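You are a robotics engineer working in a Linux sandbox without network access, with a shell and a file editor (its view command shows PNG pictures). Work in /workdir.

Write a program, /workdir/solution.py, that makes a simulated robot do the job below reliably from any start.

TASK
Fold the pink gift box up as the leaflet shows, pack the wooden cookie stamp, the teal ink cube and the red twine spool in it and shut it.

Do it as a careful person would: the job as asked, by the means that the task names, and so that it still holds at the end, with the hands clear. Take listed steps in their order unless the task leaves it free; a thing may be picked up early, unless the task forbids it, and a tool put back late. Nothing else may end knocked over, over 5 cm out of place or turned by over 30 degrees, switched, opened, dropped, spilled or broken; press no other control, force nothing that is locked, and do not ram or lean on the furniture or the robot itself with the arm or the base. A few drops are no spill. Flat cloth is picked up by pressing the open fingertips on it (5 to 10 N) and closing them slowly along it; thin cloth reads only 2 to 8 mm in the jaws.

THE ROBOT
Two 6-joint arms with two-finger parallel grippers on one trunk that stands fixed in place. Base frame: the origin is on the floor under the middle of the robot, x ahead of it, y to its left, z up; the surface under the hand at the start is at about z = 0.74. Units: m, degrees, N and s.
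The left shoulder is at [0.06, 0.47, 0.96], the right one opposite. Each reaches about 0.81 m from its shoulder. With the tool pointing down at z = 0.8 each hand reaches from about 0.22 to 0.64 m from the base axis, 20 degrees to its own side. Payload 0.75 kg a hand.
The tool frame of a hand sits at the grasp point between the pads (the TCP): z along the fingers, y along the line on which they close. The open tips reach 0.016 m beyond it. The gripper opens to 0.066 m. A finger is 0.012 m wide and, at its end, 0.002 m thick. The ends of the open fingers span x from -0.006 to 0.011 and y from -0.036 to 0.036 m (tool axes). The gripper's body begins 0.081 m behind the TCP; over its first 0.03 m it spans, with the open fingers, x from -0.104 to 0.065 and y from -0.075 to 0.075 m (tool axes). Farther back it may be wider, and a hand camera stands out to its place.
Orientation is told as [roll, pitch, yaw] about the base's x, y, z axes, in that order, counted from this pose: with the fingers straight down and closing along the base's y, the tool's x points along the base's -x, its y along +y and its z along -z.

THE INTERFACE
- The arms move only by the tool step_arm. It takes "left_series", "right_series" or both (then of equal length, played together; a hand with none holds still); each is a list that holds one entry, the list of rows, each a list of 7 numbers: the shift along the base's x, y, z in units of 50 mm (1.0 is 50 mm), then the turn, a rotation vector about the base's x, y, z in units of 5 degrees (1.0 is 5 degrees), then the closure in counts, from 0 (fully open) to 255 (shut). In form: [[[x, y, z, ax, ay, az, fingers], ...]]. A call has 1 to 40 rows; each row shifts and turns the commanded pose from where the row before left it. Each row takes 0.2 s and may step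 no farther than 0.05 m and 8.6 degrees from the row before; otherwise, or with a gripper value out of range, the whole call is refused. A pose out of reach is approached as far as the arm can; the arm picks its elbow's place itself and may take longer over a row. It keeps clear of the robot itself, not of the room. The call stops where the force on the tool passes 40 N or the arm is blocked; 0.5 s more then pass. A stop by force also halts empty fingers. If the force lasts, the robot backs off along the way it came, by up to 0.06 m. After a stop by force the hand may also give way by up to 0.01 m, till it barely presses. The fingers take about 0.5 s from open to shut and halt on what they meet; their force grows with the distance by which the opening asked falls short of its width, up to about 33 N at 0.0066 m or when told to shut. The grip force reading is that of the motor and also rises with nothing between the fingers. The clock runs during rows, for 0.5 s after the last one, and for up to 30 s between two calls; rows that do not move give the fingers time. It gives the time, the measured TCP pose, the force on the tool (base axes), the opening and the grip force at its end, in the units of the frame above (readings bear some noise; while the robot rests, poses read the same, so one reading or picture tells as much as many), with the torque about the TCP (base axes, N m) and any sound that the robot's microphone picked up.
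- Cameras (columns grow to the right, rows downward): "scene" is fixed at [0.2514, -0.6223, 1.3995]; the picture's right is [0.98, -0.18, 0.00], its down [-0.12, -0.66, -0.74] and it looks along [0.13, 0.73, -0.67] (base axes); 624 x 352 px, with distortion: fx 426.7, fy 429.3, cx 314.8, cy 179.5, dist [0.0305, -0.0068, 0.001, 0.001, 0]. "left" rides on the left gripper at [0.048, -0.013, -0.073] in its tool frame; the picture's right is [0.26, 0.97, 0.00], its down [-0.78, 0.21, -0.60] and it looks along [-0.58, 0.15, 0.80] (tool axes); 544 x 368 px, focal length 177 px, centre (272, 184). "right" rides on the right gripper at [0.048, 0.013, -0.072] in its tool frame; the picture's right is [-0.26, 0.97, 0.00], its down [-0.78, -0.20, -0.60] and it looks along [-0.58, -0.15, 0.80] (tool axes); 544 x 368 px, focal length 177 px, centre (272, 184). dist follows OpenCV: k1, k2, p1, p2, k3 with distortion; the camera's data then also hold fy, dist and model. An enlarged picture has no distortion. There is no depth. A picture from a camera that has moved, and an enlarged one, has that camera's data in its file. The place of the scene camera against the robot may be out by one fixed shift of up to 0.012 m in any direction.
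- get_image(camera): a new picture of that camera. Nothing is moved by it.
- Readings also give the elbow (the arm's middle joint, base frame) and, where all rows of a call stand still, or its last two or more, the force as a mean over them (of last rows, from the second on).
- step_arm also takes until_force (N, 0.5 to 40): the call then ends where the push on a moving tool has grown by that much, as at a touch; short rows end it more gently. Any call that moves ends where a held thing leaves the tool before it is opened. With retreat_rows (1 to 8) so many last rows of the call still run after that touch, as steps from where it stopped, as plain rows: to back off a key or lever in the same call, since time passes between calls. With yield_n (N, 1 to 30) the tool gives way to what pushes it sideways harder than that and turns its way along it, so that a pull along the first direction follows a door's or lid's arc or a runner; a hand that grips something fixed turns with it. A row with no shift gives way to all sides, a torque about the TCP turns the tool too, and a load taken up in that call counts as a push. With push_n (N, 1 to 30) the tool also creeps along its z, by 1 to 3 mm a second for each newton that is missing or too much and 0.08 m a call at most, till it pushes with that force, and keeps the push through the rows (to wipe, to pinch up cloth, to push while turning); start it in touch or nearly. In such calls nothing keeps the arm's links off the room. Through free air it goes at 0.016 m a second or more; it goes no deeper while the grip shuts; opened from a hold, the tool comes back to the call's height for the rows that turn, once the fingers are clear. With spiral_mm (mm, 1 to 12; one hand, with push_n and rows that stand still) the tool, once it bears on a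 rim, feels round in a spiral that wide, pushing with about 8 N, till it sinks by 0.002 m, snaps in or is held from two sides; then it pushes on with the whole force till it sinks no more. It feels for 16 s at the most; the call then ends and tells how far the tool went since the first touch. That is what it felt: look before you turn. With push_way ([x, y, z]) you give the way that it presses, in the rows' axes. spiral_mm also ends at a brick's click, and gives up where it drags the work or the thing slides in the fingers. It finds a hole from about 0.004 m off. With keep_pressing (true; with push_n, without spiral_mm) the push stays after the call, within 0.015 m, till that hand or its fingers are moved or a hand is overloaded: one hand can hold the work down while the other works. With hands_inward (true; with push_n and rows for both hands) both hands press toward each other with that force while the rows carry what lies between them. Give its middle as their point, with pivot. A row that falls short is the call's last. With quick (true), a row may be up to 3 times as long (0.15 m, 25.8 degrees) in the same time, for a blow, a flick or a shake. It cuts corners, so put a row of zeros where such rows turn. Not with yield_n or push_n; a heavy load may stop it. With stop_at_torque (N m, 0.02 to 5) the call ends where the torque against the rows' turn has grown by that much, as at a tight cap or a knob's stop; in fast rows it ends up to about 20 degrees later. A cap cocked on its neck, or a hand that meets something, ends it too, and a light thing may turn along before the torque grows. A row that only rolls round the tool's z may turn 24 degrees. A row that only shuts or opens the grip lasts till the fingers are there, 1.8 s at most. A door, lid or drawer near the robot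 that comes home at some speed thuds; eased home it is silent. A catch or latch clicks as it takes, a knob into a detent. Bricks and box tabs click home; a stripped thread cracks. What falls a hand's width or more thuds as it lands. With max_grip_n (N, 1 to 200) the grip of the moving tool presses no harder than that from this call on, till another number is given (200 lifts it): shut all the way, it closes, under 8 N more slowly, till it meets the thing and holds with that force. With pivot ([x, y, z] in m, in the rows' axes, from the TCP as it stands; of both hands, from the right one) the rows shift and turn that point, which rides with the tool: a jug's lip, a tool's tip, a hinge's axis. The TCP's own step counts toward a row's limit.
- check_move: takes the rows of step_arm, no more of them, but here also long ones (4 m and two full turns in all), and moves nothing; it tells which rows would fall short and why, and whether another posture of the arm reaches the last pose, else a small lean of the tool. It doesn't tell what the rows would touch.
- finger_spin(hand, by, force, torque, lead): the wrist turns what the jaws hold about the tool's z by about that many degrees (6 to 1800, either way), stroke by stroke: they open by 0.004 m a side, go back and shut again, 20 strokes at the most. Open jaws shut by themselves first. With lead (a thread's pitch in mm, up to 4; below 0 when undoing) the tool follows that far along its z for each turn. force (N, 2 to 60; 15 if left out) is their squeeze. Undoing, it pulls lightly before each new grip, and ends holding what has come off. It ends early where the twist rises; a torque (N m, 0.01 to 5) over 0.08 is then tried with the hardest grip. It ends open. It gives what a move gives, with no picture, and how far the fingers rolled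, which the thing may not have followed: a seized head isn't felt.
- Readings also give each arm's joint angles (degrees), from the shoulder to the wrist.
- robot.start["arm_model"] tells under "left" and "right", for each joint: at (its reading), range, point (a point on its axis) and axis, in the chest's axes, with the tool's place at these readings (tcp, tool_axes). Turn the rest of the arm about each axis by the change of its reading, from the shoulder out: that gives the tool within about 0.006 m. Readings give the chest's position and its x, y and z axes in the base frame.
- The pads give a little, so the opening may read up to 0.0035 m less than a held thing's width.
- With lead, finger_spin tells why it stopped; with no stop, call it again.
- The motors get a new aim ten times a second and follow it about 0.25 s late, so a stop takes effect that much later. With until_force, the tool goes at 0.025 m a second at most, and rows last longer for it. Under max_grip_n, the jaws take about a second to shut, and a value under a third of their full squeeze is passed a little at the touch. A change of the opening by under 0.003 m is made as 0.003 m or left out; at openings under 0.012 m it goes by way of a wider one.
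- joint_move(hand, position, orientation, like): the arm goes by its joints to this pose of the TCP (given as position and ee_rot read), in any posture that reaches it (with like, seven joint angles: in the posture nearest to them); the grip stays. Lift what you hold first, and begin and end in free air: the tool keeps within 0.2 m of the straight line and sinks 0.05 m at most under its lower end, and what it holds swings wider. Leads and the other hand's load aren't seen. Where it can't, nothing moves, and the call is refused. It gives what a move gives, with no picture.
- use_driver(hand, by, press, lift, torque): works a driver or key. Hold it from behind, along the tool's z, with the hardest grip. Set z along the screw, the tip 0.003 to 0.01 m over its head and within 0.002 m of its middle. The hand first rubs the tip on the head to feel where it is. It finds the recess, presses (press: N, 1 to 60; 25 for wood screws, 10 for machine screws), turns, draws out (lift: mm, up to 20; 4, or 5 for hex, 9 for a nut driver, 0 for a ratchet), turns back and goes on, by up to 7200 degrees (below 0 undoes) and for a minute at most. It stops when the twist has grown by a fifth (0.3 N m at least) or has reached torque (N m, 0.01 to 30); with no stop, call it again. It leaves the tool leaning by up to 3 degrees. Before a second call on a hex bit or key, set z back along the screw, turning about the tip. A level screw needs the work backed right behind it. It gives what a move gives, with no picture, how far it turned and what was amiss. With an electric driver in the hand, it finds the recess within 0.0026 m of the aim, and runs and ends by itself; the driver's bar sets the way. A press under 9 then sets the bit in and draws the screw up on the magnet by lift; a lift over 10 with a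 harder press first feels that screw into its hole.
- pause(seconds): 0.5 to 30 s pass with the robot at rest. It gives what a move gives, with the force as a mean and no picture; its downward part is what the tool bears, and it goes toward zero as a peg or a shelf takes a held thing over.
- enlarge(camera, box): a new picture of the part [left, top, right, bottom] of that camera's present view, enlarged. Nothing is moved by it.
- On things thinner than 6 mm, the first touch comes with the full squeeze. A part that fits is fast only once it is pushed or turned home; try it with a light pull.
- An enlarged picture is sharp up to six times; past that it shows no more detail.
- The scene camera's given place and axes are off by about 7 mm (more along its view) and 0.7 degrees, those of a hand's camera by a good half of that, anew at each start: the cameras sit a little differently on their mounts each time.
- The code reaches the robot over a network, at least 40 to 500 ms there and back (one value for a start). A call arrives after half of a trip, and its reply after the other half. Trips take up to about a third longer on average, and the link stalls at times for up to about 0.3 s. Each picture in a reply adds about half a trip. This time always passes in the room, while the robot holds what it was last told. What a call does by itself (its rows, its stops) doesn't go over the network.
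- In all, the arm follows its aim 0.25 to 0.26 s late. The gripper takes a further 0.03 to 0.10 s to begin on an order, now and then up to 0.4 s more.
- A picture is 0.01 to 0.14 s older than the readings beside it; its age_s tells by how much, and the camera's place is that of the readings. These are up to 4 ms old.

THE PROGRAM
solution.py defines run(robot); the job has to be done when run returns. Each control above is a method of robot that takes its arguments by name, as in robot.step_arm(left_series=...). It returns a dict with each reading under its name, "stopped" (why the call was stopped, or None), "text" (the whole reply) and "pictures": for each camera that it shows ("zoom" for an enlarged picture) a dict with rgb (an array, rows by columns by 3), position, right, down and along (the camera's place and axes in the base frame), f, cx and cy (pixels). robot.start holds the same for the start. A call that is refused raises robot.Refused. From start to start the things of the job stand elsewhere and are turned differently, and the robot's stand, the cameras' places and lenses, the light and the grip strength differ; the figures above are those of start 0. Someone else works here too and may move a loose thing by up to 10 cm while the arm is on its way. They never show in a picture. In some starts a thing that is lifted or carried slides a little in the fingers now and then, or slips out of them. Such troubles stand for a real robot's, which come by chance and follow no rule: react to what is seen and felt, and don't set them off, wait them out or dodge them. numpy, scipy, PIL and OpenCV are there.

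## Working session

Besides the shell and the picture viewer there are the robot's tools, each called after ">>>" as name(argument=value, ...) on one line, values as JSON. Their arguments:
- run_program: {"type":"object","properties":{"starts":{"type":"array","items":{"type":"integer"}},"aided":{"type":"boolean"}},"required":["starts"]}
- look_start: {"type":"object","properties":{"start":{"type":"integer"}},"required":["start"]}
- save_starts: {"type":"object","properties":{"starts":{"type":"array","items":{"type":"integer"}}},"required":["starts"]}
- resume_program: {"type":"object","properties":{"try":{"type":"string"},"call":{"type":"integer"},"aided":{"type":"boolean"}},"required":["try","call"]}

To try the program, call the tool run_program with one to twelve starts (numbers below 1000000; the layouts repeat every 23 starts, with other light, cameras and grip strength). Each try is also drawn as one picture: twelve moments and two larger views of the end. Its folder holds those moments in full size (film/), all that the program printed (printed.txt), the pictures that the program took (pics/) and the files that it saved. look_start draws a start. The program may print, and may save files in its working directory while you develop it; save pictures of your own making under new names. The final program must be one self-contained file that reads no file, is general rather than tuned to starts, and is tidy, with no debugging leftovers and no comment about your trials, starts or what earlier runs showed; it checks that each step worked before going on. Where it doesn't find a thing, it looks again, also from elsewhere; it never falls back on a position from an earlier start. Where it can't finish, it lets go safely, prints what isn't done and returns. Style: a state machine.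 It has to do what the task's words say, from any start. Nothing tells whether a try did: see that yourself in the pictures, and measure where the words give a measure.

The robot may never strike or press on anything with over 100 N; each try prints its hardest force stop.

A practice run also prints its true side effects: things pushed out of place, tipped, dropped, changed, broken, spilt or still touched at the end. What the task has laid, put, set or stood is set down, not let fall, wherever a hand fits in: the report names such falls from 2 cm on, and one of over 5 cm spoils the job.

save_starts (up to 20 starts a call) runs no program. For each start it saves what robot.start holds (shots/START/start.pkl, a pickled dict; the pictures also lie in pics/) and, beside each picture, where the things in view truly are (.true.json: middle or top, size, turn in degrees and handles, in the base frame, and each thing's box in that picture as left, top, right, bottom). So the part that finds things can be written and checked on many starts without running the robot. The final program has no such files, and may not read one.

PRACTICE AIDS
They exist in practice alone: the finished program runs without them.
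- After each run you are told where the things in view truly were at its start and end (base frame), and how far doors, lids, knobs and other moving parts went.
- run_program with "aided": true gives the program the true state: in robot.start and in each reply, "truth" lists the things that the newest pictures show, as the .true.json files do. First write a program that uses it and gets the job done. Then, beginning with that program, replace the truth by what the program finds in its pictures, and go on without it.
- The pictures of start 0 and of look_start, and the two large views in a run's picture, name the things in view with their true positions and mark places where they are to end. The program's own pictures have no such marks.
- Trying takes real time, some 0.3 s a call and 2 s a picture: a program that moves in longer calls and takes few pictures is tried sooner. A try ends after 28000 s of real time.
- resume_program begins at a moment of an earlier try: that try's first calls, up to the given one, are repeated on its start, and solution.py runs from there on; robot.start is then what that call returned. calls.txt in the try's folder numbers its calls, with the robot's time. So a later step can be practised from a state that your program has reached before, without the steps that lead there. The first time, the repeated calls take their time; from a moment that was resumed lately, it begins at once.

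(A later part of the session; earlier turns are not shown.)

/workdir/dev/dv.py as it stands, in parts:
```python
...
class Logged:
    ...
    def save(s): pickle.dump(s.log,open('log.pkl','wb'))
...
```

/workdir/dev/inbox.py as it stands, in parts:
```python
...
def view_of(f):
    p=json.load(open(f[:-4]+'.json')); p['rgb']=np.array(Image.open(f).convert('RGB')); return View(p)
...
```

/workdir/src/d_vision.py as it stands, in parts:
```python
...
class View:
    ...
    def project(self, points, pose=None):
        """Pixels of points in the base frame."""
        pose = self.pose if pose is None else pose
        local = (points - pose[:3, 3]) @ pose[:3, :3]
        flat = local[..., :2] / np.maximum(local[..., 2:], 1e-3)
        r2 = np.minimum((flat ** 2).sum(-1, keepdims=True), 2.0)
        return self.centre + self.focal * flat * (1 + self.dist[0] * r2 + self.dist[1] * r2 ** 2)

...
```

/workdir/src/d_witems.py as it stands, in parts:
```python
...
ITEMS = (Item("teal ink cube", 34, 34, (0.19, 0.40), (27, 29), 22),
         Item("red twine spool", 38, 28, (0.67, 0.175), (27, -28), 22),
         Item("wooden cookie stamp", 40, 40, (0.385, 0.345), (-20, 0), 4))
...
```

```bash
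cd /workdir && cat src/g_job.py
```

```text
# The job

def station(x, y, yaw):
    return np.array([x, y, np.radians(yaw)])


BACK_STATION = station(0.295, 0.24, -3)
BACK_MARGIN = 0.078                        # it lies at least so far from the table's edge
FRONT_STATION = station(0.352, 0.245, -62)
EAR_STATIONS = {"left": station(0.368, 0.245, -32), "right": station(0.375, 0.22, -188)}
ROLL_STATIONS = {"left": FRONT_STATION, "right": EAR_STATIONS["right"]}
WING_SPOT = np.array([0.465, 0.35])        # where the left hand can work on the wing at any turn of the blank
BACK_ANGLE, FRONT_ANGLE = 86.0, 87.5       # how these walls stand while the first side is folded over them
SWAYING = ("front", "back", "lid")         # creases that change without being worked on
FAR_EDGE = 0.605                           # the leaflet stands beyond this
RELAYS = [(0.26, -0.04), (0.3, -0.04), (0.26, -0.005), (0.3, -0.005), (0.35, -0.005),
          (0.27, 0.035), (0.31, 0.035), (0.35, 0.035), (0.4, 0.035)]
SEARCH_FOCI = [("right", 0.4, -0.2), ("right", 0.52, -0.14), ("left", 0.36, 0.03), ("left", 0.42, 0.2),
               ("right", 0.35, -0.36), ("left", 0.4, 0.38), ("right", 0.55, -0.3), ("left", 0.24, 0.2)]


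class Job:
    """The state machine: each state does one step, checks it and names the state to follow."""

    TRIES = 10

    def __init__(self, robot):
        self.body = Body(robot)
        self.carton = None
        self.edge = None                       # where the table begins
        self.lenses = {}                       # for each hand a view that is blind only where its fingers are
        self.views = []                        # those of the last look at the box
        self.hold = None                       # the right hand's grip on the lid
        self.wing_holds = {}                   # for each hand that pinches a wing, its course
        self.side = "left"                     # the side that is being folded
        self.clicks = 0                        # how many were heard before that side
        self.folded = False                    # whether both sides have clicked home
        self.places = {}                       # frames of the tops of the items outside the box
        self.unpacked = list(ITEMS)
        self.tumbled = set()                   # items that may lie on any face
        self.sightings = []                    # the looks for those since an item was last handled
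        self.set_down = False                  # whether the present item lies as a hand has put it
        self.visits = Counter()

    def run(self, state=None):
        state = state or self.find_box
        while state:
            state = self.step(state)

    def step(self, state):
        self.stage = (state.__name__, self.side, len(self.unpacked))
        self.visits[self.stage] += 1
        if self.visits[self.stage] > self.TRIES * (3 if state == self.next_item else 1):
            return self.give_up(state)
        try:
            if self.hold and self.hold.arm.gap < 0.001:
                self.let_go()
            return state()
        except Exception as trouble:
            print(f"{state.__name__}: {trouble}")
            self.recover(trouble)
            return self.next_item if state in (self.fetch_item, self.stow_item) else state

    @property
    def attempt(self):
        """How often the present state has been tried before; the count, and what varies with it, starts anew after five."""
        return (self.visits[self.stage] - 1) % 5

    def tries(self, state):
        """How often a state has been entered for the present side and item."""
        return self.visits[state.__name__, self.side, len(self.unpacked)]

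    @property
    def back_station(self):
        return np.r_[max(BACK_STATION[0], self.edge + BACK_MARGIN), BACK_STATION[1:]]

    # Seeing

    def observe(self, changes=None, place=None, arm=None, hasty=True):
        """Measure the box. Changes give, for each crease that was worked on, its likely, least and greatest angle."""
        arm, changes = arm or self.body.left, changes or {}
        expected = self.carton.bent({name: angles[0] for name, angles in changes.items()})
        self.carton = expected = expected if place is None else expected.moved(place)
        doubts, self.views = {name: angles[1:] for name, angles in changes.items() if angles[1:]}, []
        for pose in self.vantages(arm, expected, list(doubts)):
            self.views.append(self.body.look_from(arm, pose, self.carton))
            fit, seen = track(self.views, expected, doubts)
            self.carton = expected.moved(seen.place).bent({name: seen.angles[name] for name in (*changes, *SWAYING)})
            shown = [name for name in doubts if name in seen.shown]
            if hasty and fit > 0.7 and all(abs(seen.angles[name] - expected.angles[name]) < 25
                                           and agreement(self.views, seen, [name])[0] > 0.6 for name in shown):
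                break
        if fit < 0.35:
            self.carton = expected
            raise Trouble("the box is not to be seen")
        return self.carton.angles

    def vantages(self, arm, carton, names):
        """Three poses, well apart, from which a hand sees the box and the named creases best."""
        middles = [apply(carton.flap(name), [0.03, 0, 0]) for name in names]
        focus = np.mean([apply(carton.base, [0, 0, 0.03])] * max(len(names), 1) + middles, 0)
        lens = self.lenses[arm]
        options = list(self.body.lookouts(arm, carton, [focus], (14, 36), [0.215]))
        if len(options) < 6:
            options += self.body.lookouts(arm, carton, [focus], (25, 48, 60), [0.26])
        rated = sorted(options, key=lambda option: np.log(vagueness(lens, lens.riding(option[0]), carton, names))
                       + 0.4 * np.abs(option[1] - arm.aim).max())
        chosen = []
        for pose, _ in rated:
            if all(apart(pose, other)[0] > 0.08 for other in chosen):
                chosen.append(pose)
        return chosen[:3]

    def overview(self, side, x, y, span=0.15):
        """A hand's view that shows as much as may be of the table around a point."""
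        def shortfall(option):
            pose, q = option
            hidden = 1 - lens.shows(lens.project(area, lens.riding(pose))).mean()
            return 4 * hidden + pose[2, 2] + 2 * pose[2, 3] + 0.1 * np.abs(q - arm.aim).max()

        arm = self.body.arms[side]
        lens, steps = self.lenses[arm], np.linspace(-span, span, 7)
        area = np.array(list(product(x + steps, y + steps, [TABLE])))
        options = self.body.lookouts(arm, self.carton, [[x, y, TABLE]], (8, 24, 40), (0.2, 0.29))
        return self.body.look_from(arm, min(options, key=shortfall)[0], self.carton)

    def spot(self, view, item, centre, span, least=0.55):
        """Note where a view shows an item, if it does."""
        score, place = spot_item(view, item, np.array([*centre[:2], TABLE + ITEM_HEIGHT + 0.002]), span)
        if item in self.tumbled and view not in self.sightings:
            view.blind = self.lenses[view.arm].blind
            self.sightings.append(view)
        if item in self.tumbled and score < 0.95:
            taken = [apply(self.carton.base, np.r_[other.spot, 0] * MM) for other in ITEMS if other not in self.unpacked]
            taken += [spot[:3, 3] for other, spot in self.places.items() if other != item]
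            block = spot_block(self.sightings[-3:], item, self.carton, centre, span, taken)
            score, place = block if block[0] > least + 0.07 else (score, place)
        if score > least:
            self.places[item] = place
        return score > least

    def seek(self, items):
        """Look over the table till some items are found."""
        for side, x, y in SEARCH_FOCI:
            view = self.overview(side, x, y)
            items = [item for item in items if not self.spot(view, item, (x, y), 240)]
            self.fence()
            if items or side == "right":
                self.body.park(self.body.arms[side], self.carton)
            if not items:
                return
        self.tumbled.update(items)
        raise Trouble(f"the {items[0].name} is not to be seen")

    def fence(self, but=None):
        """Keep the arms clear of the items on the table."""
        self.body.blocks = [(place, np.array([0.022, 0.022, 0.003])) for item, place in self.places.items() if item != but]

    # Holding and moving the box

    def bring(self, place):
        """See that the box, with its lid up, stands at a station."""
        for _ in range(3):
            off = np.abs(self.carton.place - place)
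            if off[:2].max() < 0.022 and off[2] < np.radians(7):
                break
            if self.hold and off[2] < np.radians(45):
                self.hold.shift(self.carton.place, place, 12)
            else:
                self.let_go()
                with self.handwork():
                    carry(self.body, self.carton, [place])
            self.observe({"back": (self.carton.angles["back"], 50, 100)} if not self.hold else {}, place)

    def take_lid(self, force, height=48):
        """The right hand grips the lid over the wing that faces it."""
        if not self.hold:
            side = "left" if self.side == "right" else "right"
            self.body.park(self.body.left, self.carton)
            self.hold = grip_lid(self.body, self.carton, side, force, height)
            self.body.wary = False
            if not 0.001 < self.body.right.gap < 0.006:
                self.let_go()
                raise Trouble("the right hand has missed the lid")
            return True

    def square_back(self):
        """Stand the back wall just short of upright: else its ears, or its own edge, get in the way of a side."""
        def error():
            return self.observe({"back": (BACK_ANGLE, 70, 100), "lid": (3,)}, hasty=False)["back"] - BACK_ANGLE

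        off = error()
        aim = BACK_ANGLE + (3 if off < 0 else -1)
        for _ in range(4):
            if abs(off) < 2:
                break
            pull_upright(self.hold, self.carton, aim)
            off = error()
            aim -= off

    def square_front(self):
        """The same for the front wall."""
        aim = FRONT_ANGLE
        for _ in range(4):
            if abs(self.carton.angles["front"] - FRONT_ANGLE) < 2:
                break
            stand_front_wall(self.body, self.carton, aim)
            aim += FRONT_ANGLE - self.observe({"front": (FRONT_ANGLE, 70, 100)})["front"]

    def let_go(self, park=True):
        if self.hold:
            hold, self.hold = self.hold, None
            hold.let_go(0.1)
            self.body.wary = not self.wing_holds
            if park:
                self.body.park(self.body.right, self.carton)

    def clear_hand(self, arm):
        """Open a hand and draw it back."""
        self.body.press(arm, 0 * Z)
        self.body.squeeze(arm, min(arm.gap + 0.025, OPEN_GAP), 3)
        self.body.move(arm, [raised(backed(arm.target, 0.04), 0.02)], 0.06)

    def free_hands(self):
        for arm in self.body.arms.values():
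            if arm not in self.wing_holds and not (self.hold and arm is self.hold.arm):
                with suppress(Trouble):
                    self.clear_hand(arm)

    @contextmanager
    def handwork(self):
        """Trouble at the work frees the hands; the state's own check then tells how far the work has got."""
        try:
            yield
        except Moved:
            raise
        except Trouble as trouble:
            print(f"{self.stage[0]}: {trouble}")
            self.free_hands()

    def recover(self, trouble):
        """Free the working hands and measure the box anew."""
        try:
            if not isinstance(trouble, Moved):
                self.free_hands()
            if len(self.lenses) == 2:
                arm = self.body.right if self.body.left in self.wing_holds else self.body.left
                self.observe(arm=arm)
        except Exception as further:
            print(f"recovering: {further}")

    def give_up(self, state):
        for arm in self.body.arms.values():
            try:
                self.clear_hand(arm)
                self.body.park(arm, self.carton)
            except Exception as trouble:
                print(f"letting go: {trouble}")
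        rest = ["folding the box"] * (not self.folded) + [f"packing the {item.name}" for item in self.unpacked]
        print(f"Not done: {', '.join([*rest, 'shutting the lid'])}. The step {state.__name__} did not work.")

    # States

    def find_box(self):
        views = [self.body.look(camera) for camera in ("scene", *SIDES)]
        carton = sweep(views, Carton((0.38, 0.12, 0)), PANELS, 0.3, 180, 0.03)
        self.carton = sweep(views, carton, PANELS, 0.05, 12, 0.01)
        return self.calibrate

    def calibrate(self):
        """Both hands look at the flat blank from many sides, which tells where hands and cameras truly are."""
        body, found, taken = self.body, [], []
        for arm in (body.right, body.left):
            body.park(body.other(arm), self.carton)
            foci = apply(self.carton.base, np.array([(0, 130, 0), (-30, 60, 0), (130, 70, 0)]) * [MM, sign_of(arm.side) * MM, 0])
            options = list(body.lookouts(arm, self.carton, foci, (8, 28, 45), (0.1, 0.17)))
            views = [body.look_from(arm, pose, self.carton) for pose in spread_out(options, arm.aim, 7)]
            found += [rims for view in views if (rims := lock_on(view, self.carton))]
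            self.lenses[arm] = copy(views[0])
            self.lenses[arm].blind = np.minimum.reduce([view.blind for view in views])
            taken += views
        place, misfit = calibrate([body.left, body.right], found, self.carton.place)
        if misfit > 0.45 or min(sum(rims.view.arm is arm for rims in found) for arm in self.lenses) < 5:
            self.lenses.clear()
            return self.find_box
        for view in (*taken, *self.lenses.values()):
            view.pose = view.corrected(view.arm.offset, view.arm.mount)
        self.carton, self.edge = Carton(place), table_edge(taken)
        return self.find_items

    def find_items(self):
        self.seek(ITEMS)
        return self.lay_out

    def lay_out(self):
        """Drag the blank till its left wing is in easy reach."""
        body, carton = self.body, self.carton
        way = WING_SPOT - apply(carton.base, [0.18, 0.106, 0])[:2]
        ahead = FAR_EDGE - apply(carton.base, np.c_[OUTLINE, 0 * OUTLINE[:, 0]])[:, 0].max()
        way[0] = np.clip(way[0], min(self.edge + BACK_MARGIN - carton.place[0], 0), max(ahead, 0))
        costs = []
        for courses in (pinch_courses(carton, "left wing", 54.5, -11, 40), wing_courses(carton, self.back_station)):
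            body.choose(body.left, courses, carton, PANELS, 4)
            costs.append(body.cost)
        if max(costs) < 0.25 or np.linalg.norm(way) < 0.02:
            return self.crease_wing
        place = carton.place + [*way, 0]
        with self.handwork():
            drag(body, carton, [place])
        self.observe(place=place)
        return self.lay_out

    def crease_wing(self):
        with self.handwork():
            pinch_up(self.body, self.carton, "left wing", 54.5, -11, 40, self.attempt)
        angles = self.observe({"left wing": (20, 0, 40)})
        return self.raise_back if angles["left wing"] > 14 else self.lay_out

    def raise_back(self):
        course = grip_wing(self.body, self.carton, self.back_station)
        if course:
            self.carton = Carton(self.back_station, {"back": 76})
            with self.handwork():
                raise_back_wall(self.body, course, self.back_station)
            self.body.park(self.body.right, self.carton)
        angles = self.observe({"back": (self.carton.angles["back"], 0, 100), "left wing": (0 if course else 20, -10, 40)})
        if angles["back"] > 62 - 6 * self.attempt:
            return self.crease_front
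        return self.raise_back if angles["back"] > 12 else self.crease_wing

    def crease_front(self):
        self.let_go()
        self.bring(FRONT_STATION)
        rest = self.carton.angles["front"]
        with self.handwork():
            pinch_up(self.body, self.carton, "front", 62.7, -15, 24 if rest < 5 else 34, self.attempt * (rest < 5))
        angles = self.observe({"front": (rest + 10, 0, 45), "back": (self.carton.angles["back"], 50, 90)})
        return self.erect_front if angles["front"] > 15 else self.crease_front

    def erect_front(self):
        if self.take_lid(16):
            self.observe({"back": (self.carton.angles["back"], 50, 90)})
        with self.handwork():
            erect_front_wall(self.body, self.carton)
        front = self.observe({"front": (63, 0, 90)})["front"]
        return self.set_front if front > 45 else self.erect_front if front > 12 else self.crease_front

    def set_front(self):
        self.take_lid(16)
        with self.handwork():
            push_front_wall(self.body, self.carton, 155 + 3 * self.attempt)
        ears = {side + " front ear": (-30, -60, 0) for side in SIDES}
        if self.observe({"front": (90, 50, 110)} | ears)["front"] < 86:
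            return self.set_front
        return self.fold_back_ear

    def fold_ear(self, end):
        """Tells whether the ear stays in."""
        self.bring(EAR_STATIONS[self.side])
        self.take_lid(12)
        if self.side == "left":
            self.square_back()
        name = f"{self.side} {end} ear"
        with self.handwork():
            push_ear(self.body, self.body.left, self.carton, self.side, end, 156 + 4 * min(self.attempt, 2))
        return self.observe({name: (85, -45, 105)})[name] > 72

    def fold_back_ear(self):
        return self.fold_front_ear if self.fold_ear("back") else self.fold_back_ear

    def fold_front_ear(self):
        return self.curl_side if self.fold_ear("front") else self.fold_front_ear

    def curl_side(self):
        self.take_lid(12)
        with self.handwork():
            curl_side(self.body, self.hold, self.carton, self.side)
        outer, top, inner = side_panels_of(self.side)[:3]
        angles = self.observe({outer: (50, 0, 80), top: (22, 0, 50), inner: (0, -15, 30)})
        return self.square_walls if angles[outer] > 35 and angles[top] + angles[inner] > 8 else self.curl_side

    def square_walls(self):
        """For the second side, the first holds the front and back walls square."""
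        self.bring(ROLL_STATIONS[self.side])
        self.take_lid(12)
        if self.side == "left":
            self.square_back()
            self.square_front()
        return self.roll_side

    def roll_side(self):
        outer, top, inner, *ears = side_panels_of(self.side)
        if self.body.clicks == self.clicks:
            with self.handwork():
                roll_side(self.body, self.carton, self.side)
        if self.body.clicks == self.clicks:
            self.observe({outer: (60, 20, 95), top: (50, 0, 100), inner: (45, -10, 110)})
            return self.square_walls
        rolled = {outer: (90,), top: (85,), inner: (95,), "front": (90,), "back": (90,)} | {ear: (90,) for ear in ears}
        self.observe(rolled)
        self.let_go()
        if self.side == "right":
            self.folded = True
            return self.next_item
        self.side, self.clicks = "right", self.body.clicks
        self.observe()
        return self.fold_back_ear

    def next_item(self):
        """Decide what the first unpacked item needs. One that has fallen into the box is set down properly, if it can be."""
        if not self.unpacked:
            return self.crease_tuck
        item = self.unpacked[0]
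        if item not in self.places:
            self.seek([item])
        place = self.places[item]
        self.fence(item)
        if inside(self.carton, place):
            if not self.set_down and self.tries(self.stow_item) < 5 and self.stow_cost(item, place) < 12:
                return self.stow_item
            self.places.pop(self.unpacked.pop(0))
            self.set_down = False
            return self.next_item
        failures = max(self.tries(self.stow_item) - self.tries(self.fetch_item), 0)
        if self.set_down or (cost := self.stow_cost(item, place) + 0.5 * failures) < 0.7:
            return self.stow_item
        self.body.choose(self.body.right, fetch_courses(item, place, [(RELAYS[1], 0)]), self.carton)
        return self.stow_item if cost < self.body.cost else self.fetch_item

    def stow_cost(self, item, place):
        self.body.choose(self.body.left, stow_courses(item, place, self.carton), self.carton)
        return self.body.cost

    def reach_item(self, arm, item, courses):
        """Hover over an item till a look bears out its place; gives the course, or None if it is elsewhere."""
        self.set_down = False
        for _ in range(3):
            before = self.places.pop(item)
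            self.body.travel(arm, courses(before), self.carton)
            view = self.body.look(arm.side)
            if not (self.spot(view, item, before[:3, 3], 130) or self.spot(view, item, before[:3, 3], 4, 0.28)):
                return None
            if apart(before, self.places[item])[0] > 0.04:
                return None
            if apart(before, self.places[item])[0] < 0.012:
                return self.body.travel(arm, courses(self.places[item]), self.carton)

    def move_item(self, arm, item, course):
        """Take an item along a course, and note where it is if that has worked."""
        grasp, self.sightings = inverse(self.places.pop(item)) @ course.grip[0].pose, []
        self.set_down = transfer(self.body, arm, course)
        if self.set_down:
            self.places[item] = course.leave[0].pose @ inverse(grasp)
        else:
            self.tumbled.add(item)

    def fetch_item(self):
        body, item = self.body, self.unpacked[0]
        body.park(body.left, self.carton)
        body.park(body.right, self.carton)
        spots = [spot for spot in RELAYS if spot[0] > self.edge + 0.04]
        relays = product(spots, range(-30, 60, 15 if item.width == item.size else 30))
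        relays = sorted(relays, key=lambda relay: self.stow_cost(item, relayed(item, self.places[item], *relay)))
        view = self.overview("right", 0.33, 0, 0.1)
        relays = [(spot, spin) for spot, spin in relays if bare_table(view, spot)][:5]
        if not relays:
            raise Trouble("there is no free spot between the hands")
        if course := self.reach_item(body.right, item, lambda place: fetch_courses(item, place, relays)):
            self.move_item(body.right, item, course)
        body.park(body.right, self.carton)
        return self.next_item

    def stow_item(self):
        body, item = self.body, self.unpacked[0]
        self.observe()
        self.bring(ROLL_STATIONS["right"])
        if course := self.reach_item(body.left, item, lambda place: stow_courses(item, place, self.carton)):
            self.move_item(body.left, item, course)
            goal = self.places.pop(item, None)
            view = self.overview("left", *apply(self.carton.base, [-0.02, 0, 0])[:2], 0.06)
            if track([view], self.carton, {})[0] < 0.6:
                self.observe()
            if not self.spot(view, item, self.carton.place, 130) and self.set_down:
                self.spot(view, item, goal[:3, 3], 8, 0.28)
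        return self.next_item

    def crease_tuck(self):
        self.observe()
        self.bring(ROLL_STATIONS["right"])
        if self.take_lid(10, 92):
            self.observe()
        with self.handwork():
            bend_tuck(self.body, self.carton)
        return self.fold_right_wing if self.observe({"tuck": (60, 0, 100)})["tuck"] > 40 else self.crease_tuck

    def fold_wing(self, arm, side, force):
        """Pinch a wing flat and hold the box by it, in place of the other hand; tells whether that worked."""
        name, other = side + " wing", self.body.other(arm)
        course, load = flatten_wing(self.body, arm, self.carton, side), other.push
        if 0.0045 < arm.gap < 0.011:
            self.body.press(other, 0 * Z)
            self.body.press(arm, -force * Z)
        if 0.0045 < arm.gap < 0.011:
            self.wing_holds[arm], self.carton = course, self.carton.bent({name: 172})
            return True
        self.body.press(arm, 0 * Z)
        self.body.press(other, load)
        self.body.go({arm: course.release + course.leave}, 0.06)
        self.observe({name: (-8 - 8 * self.attempt,)}, arm=arm)
        self.carton = self.carton.bent({name: min(self.carton.angles[name], -8 - 8 * self.attempt)})
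        return False

    def release_wing(self, arm, side):
        course = self.wing_holds.pop(arm)
        self.body.press(arm, 0 * Z)
        self.body.go({arm: course.release + course.leave}, 0.06)
        self.carton = self.carton.bent({side + " wing": 104})

    def fold_right_wing(self):
        if not self.fold_wing(self.body.left, "right", 16):
            return self.fold_right_wing
        self.let_go(park=False)
        self.observe(arm=self.body.right)
        return self.fold_left_wing

    def fold_left_wing(self):
        if not self.fold_wing(self.body.right, "left", 8):
            return self.fold_left_wing
        self.release_wing(self.body.left, "right")
        self.observe({"right wing": (104, 60, 120), "tuck": (self.carton.angles["tuck"], 30, 100)})
        return self.shut_lid

    def shut_lid(self):
        body = self.body
        course = grip_corner(body, self.carton)
        if body.left.gap < 0.015:
            raise Trouble("the left hand has missed the tuck")
        if self.wing_holds:
            self.release_wing(body.right, "left")
        self.carton = self.carton.bent({"lid": 90, "tuck": 90})
        with self.handwork():
            swing_lid_shut(body, course)
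        body.park(body.right, self.carton)
        return self.check_lid

    def check_lid(self):
        if self.observe({"lid": (90, 0, 95)})["lid"] < 80:
            self.observe({"tuck": (65, 30, 115), "lid": (self.carton.angles["lid"], 0, 80)})
            return self.shut_lid
        shut = unexplained(self.views, self.carton) < 0.03
        if not shut and not self.attempt:
            return self.check_lid
        self.body.park(self.body.left, self.carton)
        print("The box is packed and shut." if shut else "Not done: the lid is down, but a flap sticks out.")


def spread_out(options, start, count):
    """Of some poses with their joint angles, so many that differ most, in an order that keeps the way short."""
    angles = np.array([q for _, q in options])
    weighted = angles * [2, 2, 2, 1, 1.3, 0.6]
    picks = [cdist([start], angles).argmin()]
    while len(picks) < count:
        picks.append(cdist(weighted[picks], weighted).min(0).argmax())
    order = picks[:1]
    while len(order) < len(set(picks)):
        order.append(min(set(picks) - set(order), key=lambda k: np.abs(angles[k] - angles[order[-1]]).max()))
    return [options[k][0] for k in order]


def run(robot):
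    Job(robot).run()
```

```bash
cd /workdir && cat tmp/s123.py; cat dev/inbox.py; cat dev/itemeval.py; ls runs/098_start123 runs/098_start123/pics | head -20; ls runs/098_start123/pics | wc -l; cat runs/098_start123/printed.txt; cat runs/098_start124/printed.txt
```

```text
import sys; sys.path.insert(0,'/workdir/dev')
from inbox import *
d='/workdir/runs/098_start123/pics/'; it=ITEMS[2]; ims=[]
for f in sorted(glob.glob(d+'*_right.png')):
    v=view_of(f); c=np.array([.293,-.263,.761]); px=v.project(c[None])[0]
    if not(30<px[0]<514 and 20<px[1]<340) or np.linalg.norm(v.pose[:3,3]-c)>.42: continue
    sc,P=spot_item(v,it,c,45); col,kn=top_view(v,P,45)
    m=col[35:55,35:55].reshape(-1,3).mean(0)
    print(f[-13:-10],'d%.2f'%np.linalg.norm(v.pose[:3,3]-c),'%.2f'%sc,(m/m.sum()).round(3)[:2],m.round(2),v.white.round(),v.sample(v.rgb[...,0],v.project(P[None,:3,3])).round())
    x,y=v.project(P[None,:3,3])[0].astype(int); im=cv2.copyMakeBorder(v.rgb.astype(np.uint8),60,60,60,60,0)[y:y+120,x:x+120]
    ims.append(np.vstack([cv2.resize(im,(180,180)),cv2.resize(np.clip(col*200*(.5+.5*kn[...,None]),0,255).astype(np.uint8),(180,180))]))
Image.fromarray(np.hstack(ims[:4]+ims[-4:])).save('/workdir/tmp/a.png')
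"""inbox.py RUN[.START] [n]: items' places in the box frame (mm), from the saved pictures of self-contained runs"""
import sys,json; sys.path.insert(0,'/workdir/dev')
from dv import *
from PIL import Image
def view_of(f):
    p=json.load(open(f[:-4]+'.json')); p['rgb']=np.array(Image.open(f).convert('RGB')); return View(p)
A={n:90 for n in PANELS if n.endswith(('outer','ear')) or n in('front','back')}|{s+' top':82 for s in SIDES}|{s+' inner':98 for s in SIDES}
def fit(v):
    sh,c=track([v],Carton((.37,.22,np.radians(-188)),A),{})
    for reach in (5,4,3,2):
        r=Rims(v,c,v.pose,c.shown).snap(reach)
        x=robust_fit(lambda x:r.misses(c,drifted(v.pose,x)),np.zeros(6),np.r_[[.01]*3,[.05]*3],1.,4); v.pose=drifted(v.pose,x)
    return agreement([v],c,c.shown)[0],c
if __name__=='__main__':
  for arg in sys.argv[1:]:
    a,*b=arg.split('.')
    for d in sorted(glob.glob('/workdir/runs/%03d_start%s'%(int(a),b[0] if b else '*'))):
        fs=sorted(glob.glob(d+'/pics/*_left.png'))[-(14 if b else 7):-1]; out=[]
        for f in fs:
            v=view_of(f)
            if v.pose[2,3]<1.0 or v.pose[2,2]>-.75: continue
            sh,c=fit(v)
            if sh<.7: continue
            row=f[-12:-9]+' %.2f'%sh
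            for it in ITEMS:
                sc,P=spot_item(v,it,np.array([*c.place[:2],TABLE+ITEM_HEIGHT+.003]),90); q=inverse(c.base)@P
                row+=' %s(%.0f %.0f %.0f)'%(it.name.split()[-1][:2],*q[:2,3]*1e3,(np.degrees(np.arctan2(q[1,0],q[0,0]))+45)%90-45) if sc>.5 else ' -'
            out.append(row)
            if not b: break
        print(d[-3:],'\n    '.join(out),flush=True)
"""itemeval.py runs: item scores in all hand pictures that were taken for spotting"""
import sys; sys.path.insert(0,'/workdir/dev')
from dj import *
def cases(run):
    d=rundir(run); S,_=pickle.load(open(d+'/states.pkl','rb')); log=load_log(d); n0=min(S)-1
    snaps=pickle.load(open(d+'/snaps.pkl','rb')); obs={n for o in pickle.load(open(d+'/obs.pkl','rb')) for n in range(o['n0']+1,o['n']+1)}
    for n in sorted(S):
        name,kw,r=log[n-n0]
        if name!='get_image' or n in obs or kw['camera']=='scene': continue
        V,state,*_=pickle.loads(snaps[max(k for k in snaps if k<n)])
        if state not in('find_items','next_item','fetch_item','stow_item'): continue
        v=View(r['pictures'][kw['camera']],pickle.loads(S[n])[0][kw['camera']]); T={t['name']:t for t in r['truth']}
        for it in (ITEMS if state=='find_items' else V['unpacked'][:1]):
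            if it.name in T: yield n,state,v,it,apply(V['G'],T[it.name]['centre']),V['carton']
if __name__=='__main__':
    for run in sys.argv[1:]:
        out=[]
        for n,state,v,it,c,box in cases(run):
            inside=(np.abs(apply(inverse(box.base),c)[:2])<[.05,.08]).all()
            sc,P=dv.spot_item(v,it,np.array([c[0]+.02,c[1]-.02,TABLE+ITEM_HEIGHT+.002]),130); e=np.linalg.norm(P[:2,3]-c[:2])*1e3
            out.append('%d%s%s:%.2f%s'%(n,it.name.split()[-1][:2],'*'*int(inside),sc,'(e%.0f)'%e if e>3 else ''))
        print(run,*out,flush=True)
runs/098_start123:
calls.txt
film
film.png
pics
printed.txt
solution.py

runs/098_start123/pics:
000_left.json
000_left.png
000_right.json
000_right.png
000_scene.json
000_scene.png
002_scene.json
002_scene.png
004_left.json
004_left.png
006_right.json
292
find_items: the wooden cookie stamp is not to be seen
crease_wing: the box is not where it was
next_item: the wooden cookie stamp is not to be seen
Not done: packing the wooden cookie stamp, shutting the lid. The step fetch_item did not work.
The box is packed and shut.
```

```bash
cd /workdir && cat src/d_vision.py | sed -n 1,120p; grep -n "def stow_courses" -A70 src/f_moves.py | head -190
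```

```text
# Seeing the box

class View:
    """A picture with its camera; a hand's view keeps the arm's reading for later correction."""

    def __init__(self, picture, arm=None):
        self.rgb = picture["rgb"].astype(np.float32)
        self.focal = np.array([picture["f"], picture.get("fy", picture["f"])])
        self.centre = np.array([picture["cx"], picture["cy"]]) - 0.5
        self.dist = picture.get("dist", np.zeros(5))
        axes = np.column_stack([picture["right"], picture["down"], picture["along"]])
        self.pose = frame(picture["position"], Rotation.from_matrix(axes).as_matrix())
        self.arm = arm
        if arm:
            self.q = arm.q.copy()
            self.seat = inverse(arm.chain.forward(self.q)) @ self.pose
            self.pose = self.corrected(arm.offset, arm.mount)
        self.white = self.table_colour()
        self.colour = cv2.GaussianBlur(self.rgb, (0, 0), 0.6) / self.white
        red, green, blue = self.colour.transpose(2, 0, 1)
        pink = (red + 0.8 * blue - 1.8 * green - 0.045 * np.maximum(1 - red, 0)) / (red + green + blue + 0.1) / 0.115
        glare = (self.rgb[..., 0] > 249) & (self.rgb[..., 1] < 243)
        self.pink = np.clip(np.where(glare, np.maximum(pink, (blue - 1.02 * green) / 0.075), pink), -0.15, 1)
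        dark = cv2.morphologyEx((self.colour.max(-1) < 0.36).astype(np.uint8), cv2.MORPH_OPEN, np.ones((5, 5)))
        self.blind = cv2.dilate(cv2.morphologyEx(dark, cv2.MORPH_CLOSE, np.ones((11, 11))), np.ones((7, 7)))
        self.evidence = np.where(self.blind, 0, self.pink - 0.45)

    def table_colour(self):
        """The colour of the least red among the large pale areas, whatever the picture's cast."""
        pixels = self.rgb[::4, ::4].reshape(-1, 3) + 1
        red, green, blue = pixels.T
        warmth = red / green
        pale = (green > 90) & (red < 252) & (0.85 < warmth) & (warmth < 1.45) & (blue * np.sqrt(warmth) > 0.8 * green)
        if pale.sum() < 200:
            return np.array([195, 184, 166], np.float32)
        least = np.sort(warmth[pale])[min(400, pale.sum() // 2)]
        return np.median(pixels[pale & (warmth < 1.16 * least)], 0)

    def corrected(self, offset, mount):
        seat = frame(self.seat[:3, 3] + mount[:3], rotation(mount[3:]) @ self.seat[:3, :3])
        return self.arm.chain.forward(self.q + offset) @ seat

    def riding(self, tip):
        """The camera's frame when its hand's fingertips are elsewhere."""
        return tip @ inverse(self.arm.chain.forward(self.q + self.arm.offset)) @ self.pose

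    def project(self, points, pose=None):
        """Pixels of points in the base frame."""
        pose = self.pose if pose is None else pose
        local = (points - pose[:3, 3]) @ pose[:3, :3]
        flat = local[..., :2] / np.maximum(local[..., 2:], 1e-3)
        r2 = np.minimum((flat ** 2).sum(-1, keepdims=True), 2.0)
        return self.centre + self.focal * flat * (1 + self.dist[0] * r2 + self.dist[1] * r2 ** 2)

    def sample(self, image, pixels, outside=0.0):
        return map_coordinates(image, [pixels[..., 1], pixels[..., 0]], np.float32, order=1, cval=outside)

    def shows(self, pixels):
        return self.sample(self.blind, pixels, 1) < 0.5


def units(vectors):
    return vectors / (np.linalg.norm(vectors, axis=-1, keepdims=True) + 1e-12)


def dots(a, b):
    return (a * b).sum(-1)


def first_hits(carton, eye, points):
    """How far beyond each point the line of sight through it first meets the box."""
    shares = np.full(len(points), np.inf)
    for name, (normals, distances) in BORDERS.items():
        back = inverse(carton.panel(name))
        start, way = apply(back, eye), (points - eye) @ back[:3, :3].T
        share = -start[2] / (way[:, 2] + 1e-12)
        inside = ((start[:2] + share[:, None] * way[:, :2]) @ normals.T - distances).max(1) < 0
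        shares = np.where(inside & (share > 0), np.minimum(share, shares), shares)
    return (shares - 1) * np.linalg.norm(points - eye, axis=1)


class Rims:
    """The borders at which a view should show the box's pink ending: against the room, or at the pale cut edge."""

    def __init__(self, view, carton, pose=None, names=PANELS, anywhere=False):
        self.view, pose = view, view.pose if pose is None else pose
        eye, chosen = pose[:3, 3], np.isin(RIM_PANELS, [list(PANELS).index(name) for name in names])
        self.panels, self.local, cut = RIM_PANELS[chosen], RIM_POINTS[chosen], RIM_CUT[chosen]
        axes = np.array([carton.panel(name)[:3, :3] for name in PANELS])[self.panels]
        points, normals, faces = self.points(carton), dots(axes, RIM_NORMALS[chosen, None]), axes[..., 2]
        sight, tangents = units(eye - points), cross(faces, normals)
        across = units(cross(sight, tangents))
        across *= np.sign(dots(across, normals))[:, None]
        shift = np.where(cut[:, None], np.sign(dots(faces, sight))[:, None] * faces, across) * CARD / 2
        points = points + shift
        depth = (points - eye) @ pose[:3, 2]
        pixel = depth[:, None] / view.focal[0]
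        strip = cut * (dots(normals, sight) > 0) * np.abs(dots(faces, across)) * CARD
        rays = np.concatenate([points, points - 2 * pixel * across, points + (2.5 * pixel + strip[:, None]) * across])
        here, inside, outside = first_hits(carton, eye, rays).reshape(3, -1)
        pixels = view.project(points, pose)
        along = view.project(points + 1e-4 * tangents, pose) - pixels
        out = units(along[:, ::-1] * [1, -1])
        out *= np.sign(dots(view.project(points + 1e-4 * across, pose) - pixels, out))[:, None]
        good = (depth > 0.03) & (here > -0.004) & np.isfinite(inside) & (anywhere | view.shows(pixels))
        good &= (np.isinf(outside) | (strip > 1.3 * pixel[:, 0])) & (cut | (np.abs(dots(faces, sight)) > 0.1))
        self.local = self.local + dots(axes.transpose(0, 2, 1), shift[:, None])
        self.pixels, self.out, self.across = pixels, out, across
        self.keep(good)

    def keep(self, chosen):
        for name in ("panels", "local", "pixels", "out", "across"):
            setattr(self, name, getattr(self, name)[chosen])

    def points(self, carton):
        frames = np.array([carton.panel(name) for name in PANELS])[self.panels]
        return dots(frames[:, :3, :3], self.local[:, None]) + frames[:, :3, 3]

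    def drops(self, reach):
        """Pixel offsets across the borders, and how much the pink falls off at each."""
641:def stow_courses(item, source, carton):
642-    """The left hand sets an item on its spot in the box, leaning toward the front and clear of the lid."""
643-    def at(x, y):
644-        return carton.base @ frame([x * MM, y * MM, CARD + bulk(item, source)[1]], turn(Z, 180 - heading))
645-
646-    side, (x, y) = np.sign(apply(inverse(carton.base), source[:3, 3])[1]), item.spot
647-    ways = product(([(x - 50, side * 100)], [(x - 50, side * 150)]), (0, 7), [0.032])
648-    if inside(carton, source):
649-        ways = product([[]], (-10, 0, 7, 14), (0.018, 0.01))
650-    for (bends, more, slack), heading, hand in product(ways, headings(item, source), (1, -1)):
651-        places = [source, *(at(*point) for point in (*bends, (x - 15, y), (x, y)))]
652-        yield transfer_course(item, grasp_at(heading, item.lean + more, hand), places, 0.078, slack)
653-
654-
655-def transfer(body, arm, course):
656-    """Tells whether an item was in the fingers up to its goal. Where its way is barred, it is taken back."""
657-    def holds():
658-        return abs(arm.gap - course.carry[0].gap) < 0.007
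659-
660-    body.go({arm: course.near}, 0.08)
661-    body.settle(arm)
662-    body.go({arm: course.grip}, 0.04)
663-    body.squeeze(arm, 0, 6, max_grip_n=25)
664-    way = [stance.pose for stance in course.grip + course.carry + course.lower]
665-    try:
666-        for stretch in (way[1:-1], way[-1:]):
667-            if holds():
668-                body.move(arm, stretch, 0.09)
669-    except Trouble:
670-        if holds():
671-            body.move(arm, way[np.argmin([apart(pose, arm.pose)[0] for pose in way])::-1], 0.06)
672-        raise
673-    if not holds():
674-        body.squeeze(arm, course.grip[0].gap, 3)
675-        body.move(arm, [raised(arm.target, max(TABLE + 0.1 - arm.target[2, 3], 0))])
676-        return False
677-    body.settle(arm)
678-    body.move(arm, [course.place[0].pose], 0.03)
679-    body.squeeze(arm, course.leave[0].gap, 4)
680-    body.go({arm: course.leave}, 0.08)
681-    return True
```

```bash
cd /workdir && python3 tmp/s123.py
```

```text
020 d0.24 0.33 [0.39 0.35] [0.96 0.86 0.66] [239. 228. 219.] [223.]
024 d0.28 0.38 [0.38 0.34] [0.98 0.89 0.71] [232. 220. 207.] [250.]
028 d0.18 0.23 [0.39 0.34] [0.77 0.68 0.52] [225. 213. 199.] [177.]
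041 d0.27 0.01 [0.38 0.34] [0.74 0.67 0.55] [127. 123. 122.] [36.]
077 d0.35 0.34 [0.38 0.34] [0.99 0.9  0.73] [235. 222. 210.] [224.]
082 d0.39 0.45 [0.35 0.35] [1.12 1.14 0.98] [229. 219. 208.] [246.]
097 d0.32 0.26 [0.38 0.34] [1.04 0.95 0.77] [224. 212. 201.] [231.]
107 d0.37 0.22 [0.37 0.34] [1.   0.92 0.76] [242. 236. 228.] [234.]
127 d0.35 0.34 [0.37 0.34] [0.99 0.92 0.78] [227. 214. 196.] [230.]
132 d0.39 0.21 [0.37 0.34] [1.04 0.96 0.78] [228. 215. 202.] [239.]
146 d0.32 0.24 [0.36 0.34] [1.08 1.03 0.87] [231. 212. 192.] [251.]
583 d0.35 0.33 [0.37 0.34] [1.05 0.97 0.8 ] [222. 205. 189.] [230.]
630 d0.35 1.22 [0.36 0.35] [1.08 1.03 0.86] [231. 219. 209.] [226.]
633 d0.22 1.26 [0.35 0.35] [1.08 1.07 0.93] [234. 225. 215.] [215.]
679 d0.35 1.22 [0.36 0.35] [1.09 1.04 0.87] [231. 220. 209.] [219.]
682 d0.26 1.04 [0.35 0.35] [1.1  1.08 0.93] [233. 224. 214.] [242.]
689 d0.35 1.23 [0.37 0.34] [1.08 1.01 0.84] [230. 221. 211.] [219.]
692 d0.16 0.21 [0.36 0.34] [1.1  1.04 0.94] [222. 201. 169.] [243.]
698 d0.35 0.89 [0.35 0.35] [1.14 1.14 0.97] [223. 207. 193.] [226.]
701 d0.23 0.25 [0.34 0.35] [1.11 1.12 1.  ] [229. 214. 197.] [243.]
705 d0.35 0.20 [0.37 0.34] [1.03 0.94 0.79] [236. 226. 214.] [239.]
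709 d0.39 0.21 [0.38 0.34] [1.02 0.93 0.75] [228. 218. 206.] [233.]
722 d0.32 0.31 [0.38 0.34] [1.05 0.95 0.77] [224. 214. 204.] [234.]
730 d0.37 0.19 [0.37 0.34] [1.   0.93 0.76] [242. 235. 227.] [240.]
748 d0.35 0.16 [0.37 0.34] [1.02 0.95 0.8 ] [228. 216. 203.] [231.]
752 d0.39 0.63 [0.36 0.35] [1.1  1.07 0.91] [232. 226. 218.] [243.]
758 d0.35 1.21 [0.36 0.35] [1.09 1.04 0.87] [231. 219. 208.] [222.]
761 d0.16 0.21 [0.37 0.34] [1.   0.92 0.78] [222. 204. 184.] [220.]
765 d0.35 0.16 [0.37 0.34] [1.11 1.03 0.87] [227. 215. 203.] [248.]
769 d0.39 0.20 [0.38 0.34] [1.1  1.   0.81] [231. 223. 211.] [252.]
775 d0.35 1.19 [0.36 0.35] [1.11 1.08 0.91] [227. 215. 204.] [232.]
779 d0.28 0.22 [0.38 0.34] [0.99 0.9  0.72] [235. 220. 206.] [243.]
792 d0.35 0.16 [0.37 0.34] [1.12 1.03 0.86] [225. 215. 203.] [250.]
796 d0.39 0.18 [0.38 0.34] [1.1  0.99 0.8 ] [225. 217. 206.] [250.]
802 d0.35 1.19 [0.35 0.35] [1.12 1.11 0.94] [225. 210. 197.] [230.]
805 d0.29 0.28 [0.38 0.34] [0.94 0.85 0.68] [235. 221. 208.] [231.]
819 d0.35 0.45 [0.35 0.35] [1.09 1.1  0.96] [236. 228. 218.] [242.]
823 d0.39 0.19 [0.38 0.34] [1.1  1.02 0.82] [233. 224. 212.] [255.]
829 d0.35 0.98 [0.35 0.35] [1.14 1.14 0.98] [222. 206. 192.] [228.]
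832 d0.28 0.21 [0.38 0.34] [0.93 0.84 0.67] [235. 221. 209.] [229.]
845 d0.35 0.16 [0.38 0.34] [0.96 0.87 0.71] [225. 215. 203.] [211.]
849 d0.39 0.20 [0.38 0.34] [1.1  0.99 0.8 ] [223. 215. 205.] [245.]
855 d0.35 1.22 [0.37 0.35] [1.08 1.03 0.86] [231. 220. 209.] [227.]
859 d0.28 0.19 [0.38 0.34] [0.95 0.87 0.7 ] [234. 219. 205.] [231.]
872 d0.36 0.17 [0.37 0.34] [1.09 1.01 0.85] [228. 216. 203.] [251.]
876 d0.39 0.22 [0.38 0.34] [1.   0.89 0.72] [225. 215. 203.] [228.]
882 d0.35 0.32 [0.38 0.35] [0.92 0.85 0.67] [223. 205. 190.] [212.]
885 d0.28 0.19 [0.37 0.35] [1.   0.94 0.75] [237. 216. 203.] [246.]
898 d0.35 0.81 [0.36 0.35] [1.09 1.06 0.91] [233. 226. 219.] [231.]
905 d0.35 1.23 [0.37 0.34] [1.08 1.02 0.85] [231. 221. 210.] [226.]
908 d0.16 0.27 [0.36 0.34] [1.08 1.02 0.87] [219. 204. 189.] [238.]
912 d0.35 0.18 [0.37 0.34] [1.06 0.98 0.83] [231. 218. 206.] [247.]
916 d0.39 0.20 [0.38 0.34] [1.07 0.97 0.78] [223. 213. 202.] [237.]
```

View /workdir/tmp/a.png

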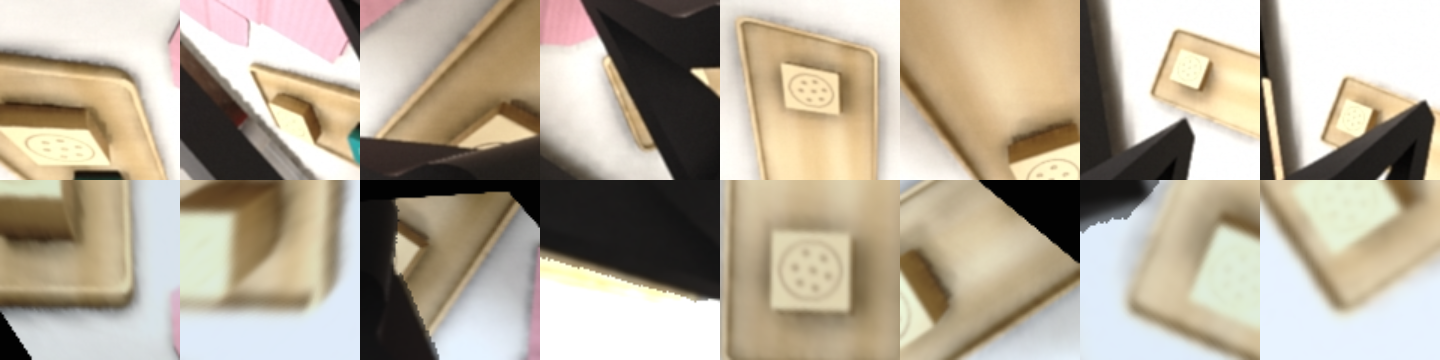

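```bash
cd /workdir && cat > tmp/s123b.py <<'EOF'
import sys; sys.path.insert(0,'/workdir/dev')
from inbox import *
d='/workdir/runs/098_start123/pics/'; it=ITEMS[2]; ims=[]
for n in (20,24,77,82,97,107,146,583,692,698,701,705,761,765,769,908,912,916):
    v=view_of(d+'%03d_right.png'%n); c=np.array([.293,-.263,.761]); px=v.project(c[None])[0]
    x,y=px.astype(int); R=70; im=cv2.copyMakeBorder(v.rgb.astype(np.uint8),R,R,R,R,0)[y:y+2*R,x:x+2*R]
    col=cv2.copyMakeBorder(v.colour+.02,R,R,R,R,0,value=(1,1,1))[y:y+2*R,x:x+2*R]
    s=col/col.sum(-1,keepdims=True)
    old=np.linalg.norm(s[...,:2]-it.hue,axis=-1)<.042
    new=old|((s[...,1]-s[...,2]>.015)&(np.abs(s[...,0]-s[...,1])<.03)&(col[...,1]>.95))
    m=np.stack([old,new,new],-1).astype(np.uint8)*255
    ims.append(np.vstack([im,m]))
Image.fromarray(np.vstack([np.hstack(ims[:9]),np.hstack(ims[9:])])).save('/workdir/tmp/a.png')
EOF
python3 tmp/s123b.py; ls -d runs/09[16]* runs/08[0-9]_* | head -60; cat dev/dj.py | head -80
```

```text
runs/080_start5
runs/081_start5
runs/082_start5
runs/083_start10
runs/083_start2
runs/083_start4
runs/083_start6
runs/083_start7
runs/083_start9
runs/084_start11
runs/084_start13
runs/084_start14
runs/084_start15
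runs/084_start16
runs/084_start19
runs/084_start32
runs/084_start33
runs/085_start32
runs/086_start11
runs/086_start14
runs/086_start23
runs/086_start24
runs/086_start26
runs/086_start27
runs/086_start28
runs/086_start29
runs/086_start31
runs/086_start35
runs/086_start40
runs/086_start41
runs/087_start25
runs/087_start30
runs/087_start32
runs/087_start34
runs/087_start36
runs/087_start38
runs/087_start39
runs/087_start42
runs/087_start49
runs/087_start52
runs/087_start55
runs/087_start63
runs/088_start25
runs/088_start30
runs/088_start34
runs/088_start36
runs/088_start38
runs/088_start39
runs/088_start42
runs/088_start47
runs/088_start50
runs/088_start51
runs/088_start54
runs/088_start56
runs/089_start25
runs/089_start34
runs/089_start57
runs/089_start58
runs/089_start59
runs/089_start60
"""Job with logging: compares vision with the truth (if aided), snapshots each state for resuming."""
import sys; sys.path.insert(0,'/workdir/dev')
import dv
from dv import *
from vt import diff
def short(c,names=None): return ' '.join('%s=%.0f'%(ABBR[n],c.angles[n]) for n in (names or ABBR) if names or abs(c.angles[n])>1.5)+' |%.0f %.0f %.0f'%tuple(c.place*[1e3,1e3,57.3])
_track=dv.track; TR=[]
def track(views,carton,doubts):
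    r=_track(views,carton,doubts); TR.append(r[0]); return r
dv.track=track
_agree=dv.agreement; AG=[]
def agreement(views,carton,names,reach=2):
    r=_agree(views,carton,names,reach)
    if reach==3: AG.append('%.2f/%d'%r)
    return r
dv.agreement=agreement
_cal=dv.calibrate
def calibrate(arms,found,place):
    r=_cal(arms,found,place); print('  calib',len(found),'misfit %.2f'%r[1],[np.degrees(a.offset).round(1).tolist() for a in arms]); return r
dv.calibrate=calibrate
def clock(R): return next((l[2]['t'] for l in R.log[::-1] if 't' in l[2]),0)
class DevJob(Job):
    G=None; use_truth=False; until=None
    def setup(s): s.obs=[]; s.snaps={}; s.last={}; s.t0=time.time()
    def step(s,state):
        R=s.body.robot; s.body.robot=None
        s.snaps[R.n]=pickle.dumps(({k:v for k,v in vars(s).items() if k not in('obs','snaps','use_truth','until','lenses','views','sightings')},state.__name__,R.T,[(a.side,i) for i,a in enumerate(s.lenses)]))
        s.body.robot=R; s.head='[%d %ds] %s'%(R.n,clock(R),state.__name__)
        if state.__name__ in(s.until if isinstance(s.until,tuple) else (s.until,)): print(s.head,'STOP'); return None
        if state.__name__ not in('next_item',): print(s.head)
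        nxt=Job.step(s,state)
        if state.__name__=='calibrate' and 'box' in R.T and nxt==s.find_items:
            s.G=gauge_of(R,s.carton.place); print('  gauge',(apply(s.G,[.35,.2,0])-[.35,.2,0])[:2]*1e3)
        if state.__name__=='calibrate': pickle.dump({a.side:{k:v for k,v in vars(l).items() if k!='arm'} for a,l in s.lenses.items()},open('lenses.pkl','wb')); s.lens_file=os.path.abspath('lenses.pkl')
        return nxt
    def recover(s,trouble):
        if not isinstance(trouble,Trouble): import traceback; print(''.join(traceback.format_exception(trouble)[-3:]))
        Job.recover(s,trouble)
    def observe(s,changes=None,place=None,arm=None,hasty=True):
        R=s.body.robot; before=s.carton; n0=R.n; del TR[:]
        try: Job.observe(s,changes,place,arm,hasty)
        finally:
            c=s.carton; t=None; seen={}
            for l in R.log[len(R.log)-(R.n-n0):]:
                if l[0]=='get_image': seen.update({SHORT(x['name']):x for x in l[2].get('truth',[])})
            if s.G is not None and seen:
                R.seen=seen; t=truth(R,s.G); t=Carton(t.place+[0,0,2*np.pi*round((c.place[2]-t.place[2])/2/np.pi)],{n:t.angles[n] if tname(n) in seen else c.angles[n] for n in PANELS if n!='base'})
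            ref=t or c; names=[n for n in ABBR if abs(ref.angles[n]-s.last.get(n,0))>2.5 or n in(changes or{}) and changes[n][1:]]
            s.last.update({n:ref.angles[n] for n in names})
            print('    ',short(ref,names) if names else short(ref,['back']),'tilt%d'%seen['box']['tilt'] if seen.get('box',{}).get('tilt') else '','~',' '.join('%.2f'%x for x in TR),('err '+diff(c,t,seen,3)) if t else '',*(['chk']+AG if AG else [])); del AG[:]
            s.obs.append(dict(n0=n0,n=R.n,before=(before.place,before.angles),changes=changes,place=place,truth=t and (t.place,t.angles),seen=set(seen)))
            if t and s.use_truth: s.carton=t
        return s.carton.angles
    def spot(s,view,item,centre,span,least=.55):
        R=s.body.robot; t=R.seen.get(SHORT(item.name)); sc=spot_item(view,item,np.array([*centre[:2],TABLE+ITEM_HEIGHT+.002]),span)[0]; del BL[:]
        ok=Job.spot(s,view,item,centre,span,least); P=s.places.get(item) if ok else None; e=''
        if t and s.G is not None: e=('err %.0f %.0f yaw %.0f'%(*(P[:2,3]-apply(s.G,t['centre'])[:2])*1e3,(np.degrees(np.arctan2(P[1,0],P[0,0]))-t['yaw']+45)%90-45) if ok else 'MISSED %s'%t['centre'])+' tilt%d'%t['tilt']
        print('    ',R.n,item.name.split()[-1],'%.2f'%sc,*BL,(P[:3,3]*1e3).round() if ok else '',e)
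        return ok
BL=[]; _sb=dv.spot_block
def spot_block(*a):
    r=_sb(*a); BL.append('blk %.2f'%r[0]); return r
dv.spot_block=spot_block
class Tee:
    "everything goes to trace.txt, only anomalies to the run's output"
    def __init__(s): s.out=sys.stdout; s.f=open('trace.txt','w'); s.buf=''; s.n=0
    def write(s,t):
        s.f.write(t); s.f.flush(); s.buf+=t
        while '\n' in s.buf:
            l,s.buf=s.buf.split('\n',1)
            if re.search(r'^[a-z_ ]+: |Not done|The box is|force on the tool|blocked|end, real|Error',l):
                s.n+=1
                if s.n<8 or 'end, real' in l or 'Not done' in l: s.out.write(l[:110]+'\n')
    def flush(s): s.out.flush()
def play(robot,resume=None,use_truth=False,until=None,state=None,prepare=None,quiet=False):
    R=Logged(robot)
    if quiet and real(robot): sys.stdout=Tee()
    if resume:
        d=rundir(resume[0]); V,name,T,_=pickle.loads(pickle.load(open(d+'/snaps.pkl','rb'))[resume[1]])
        J=DevJob.__new__(DevJob); vars(J).update(V); J.body.robot=R; R.n=resume[1]; R.T={**T,**R.T}; J.lenses={}; J.sightings=[]
```

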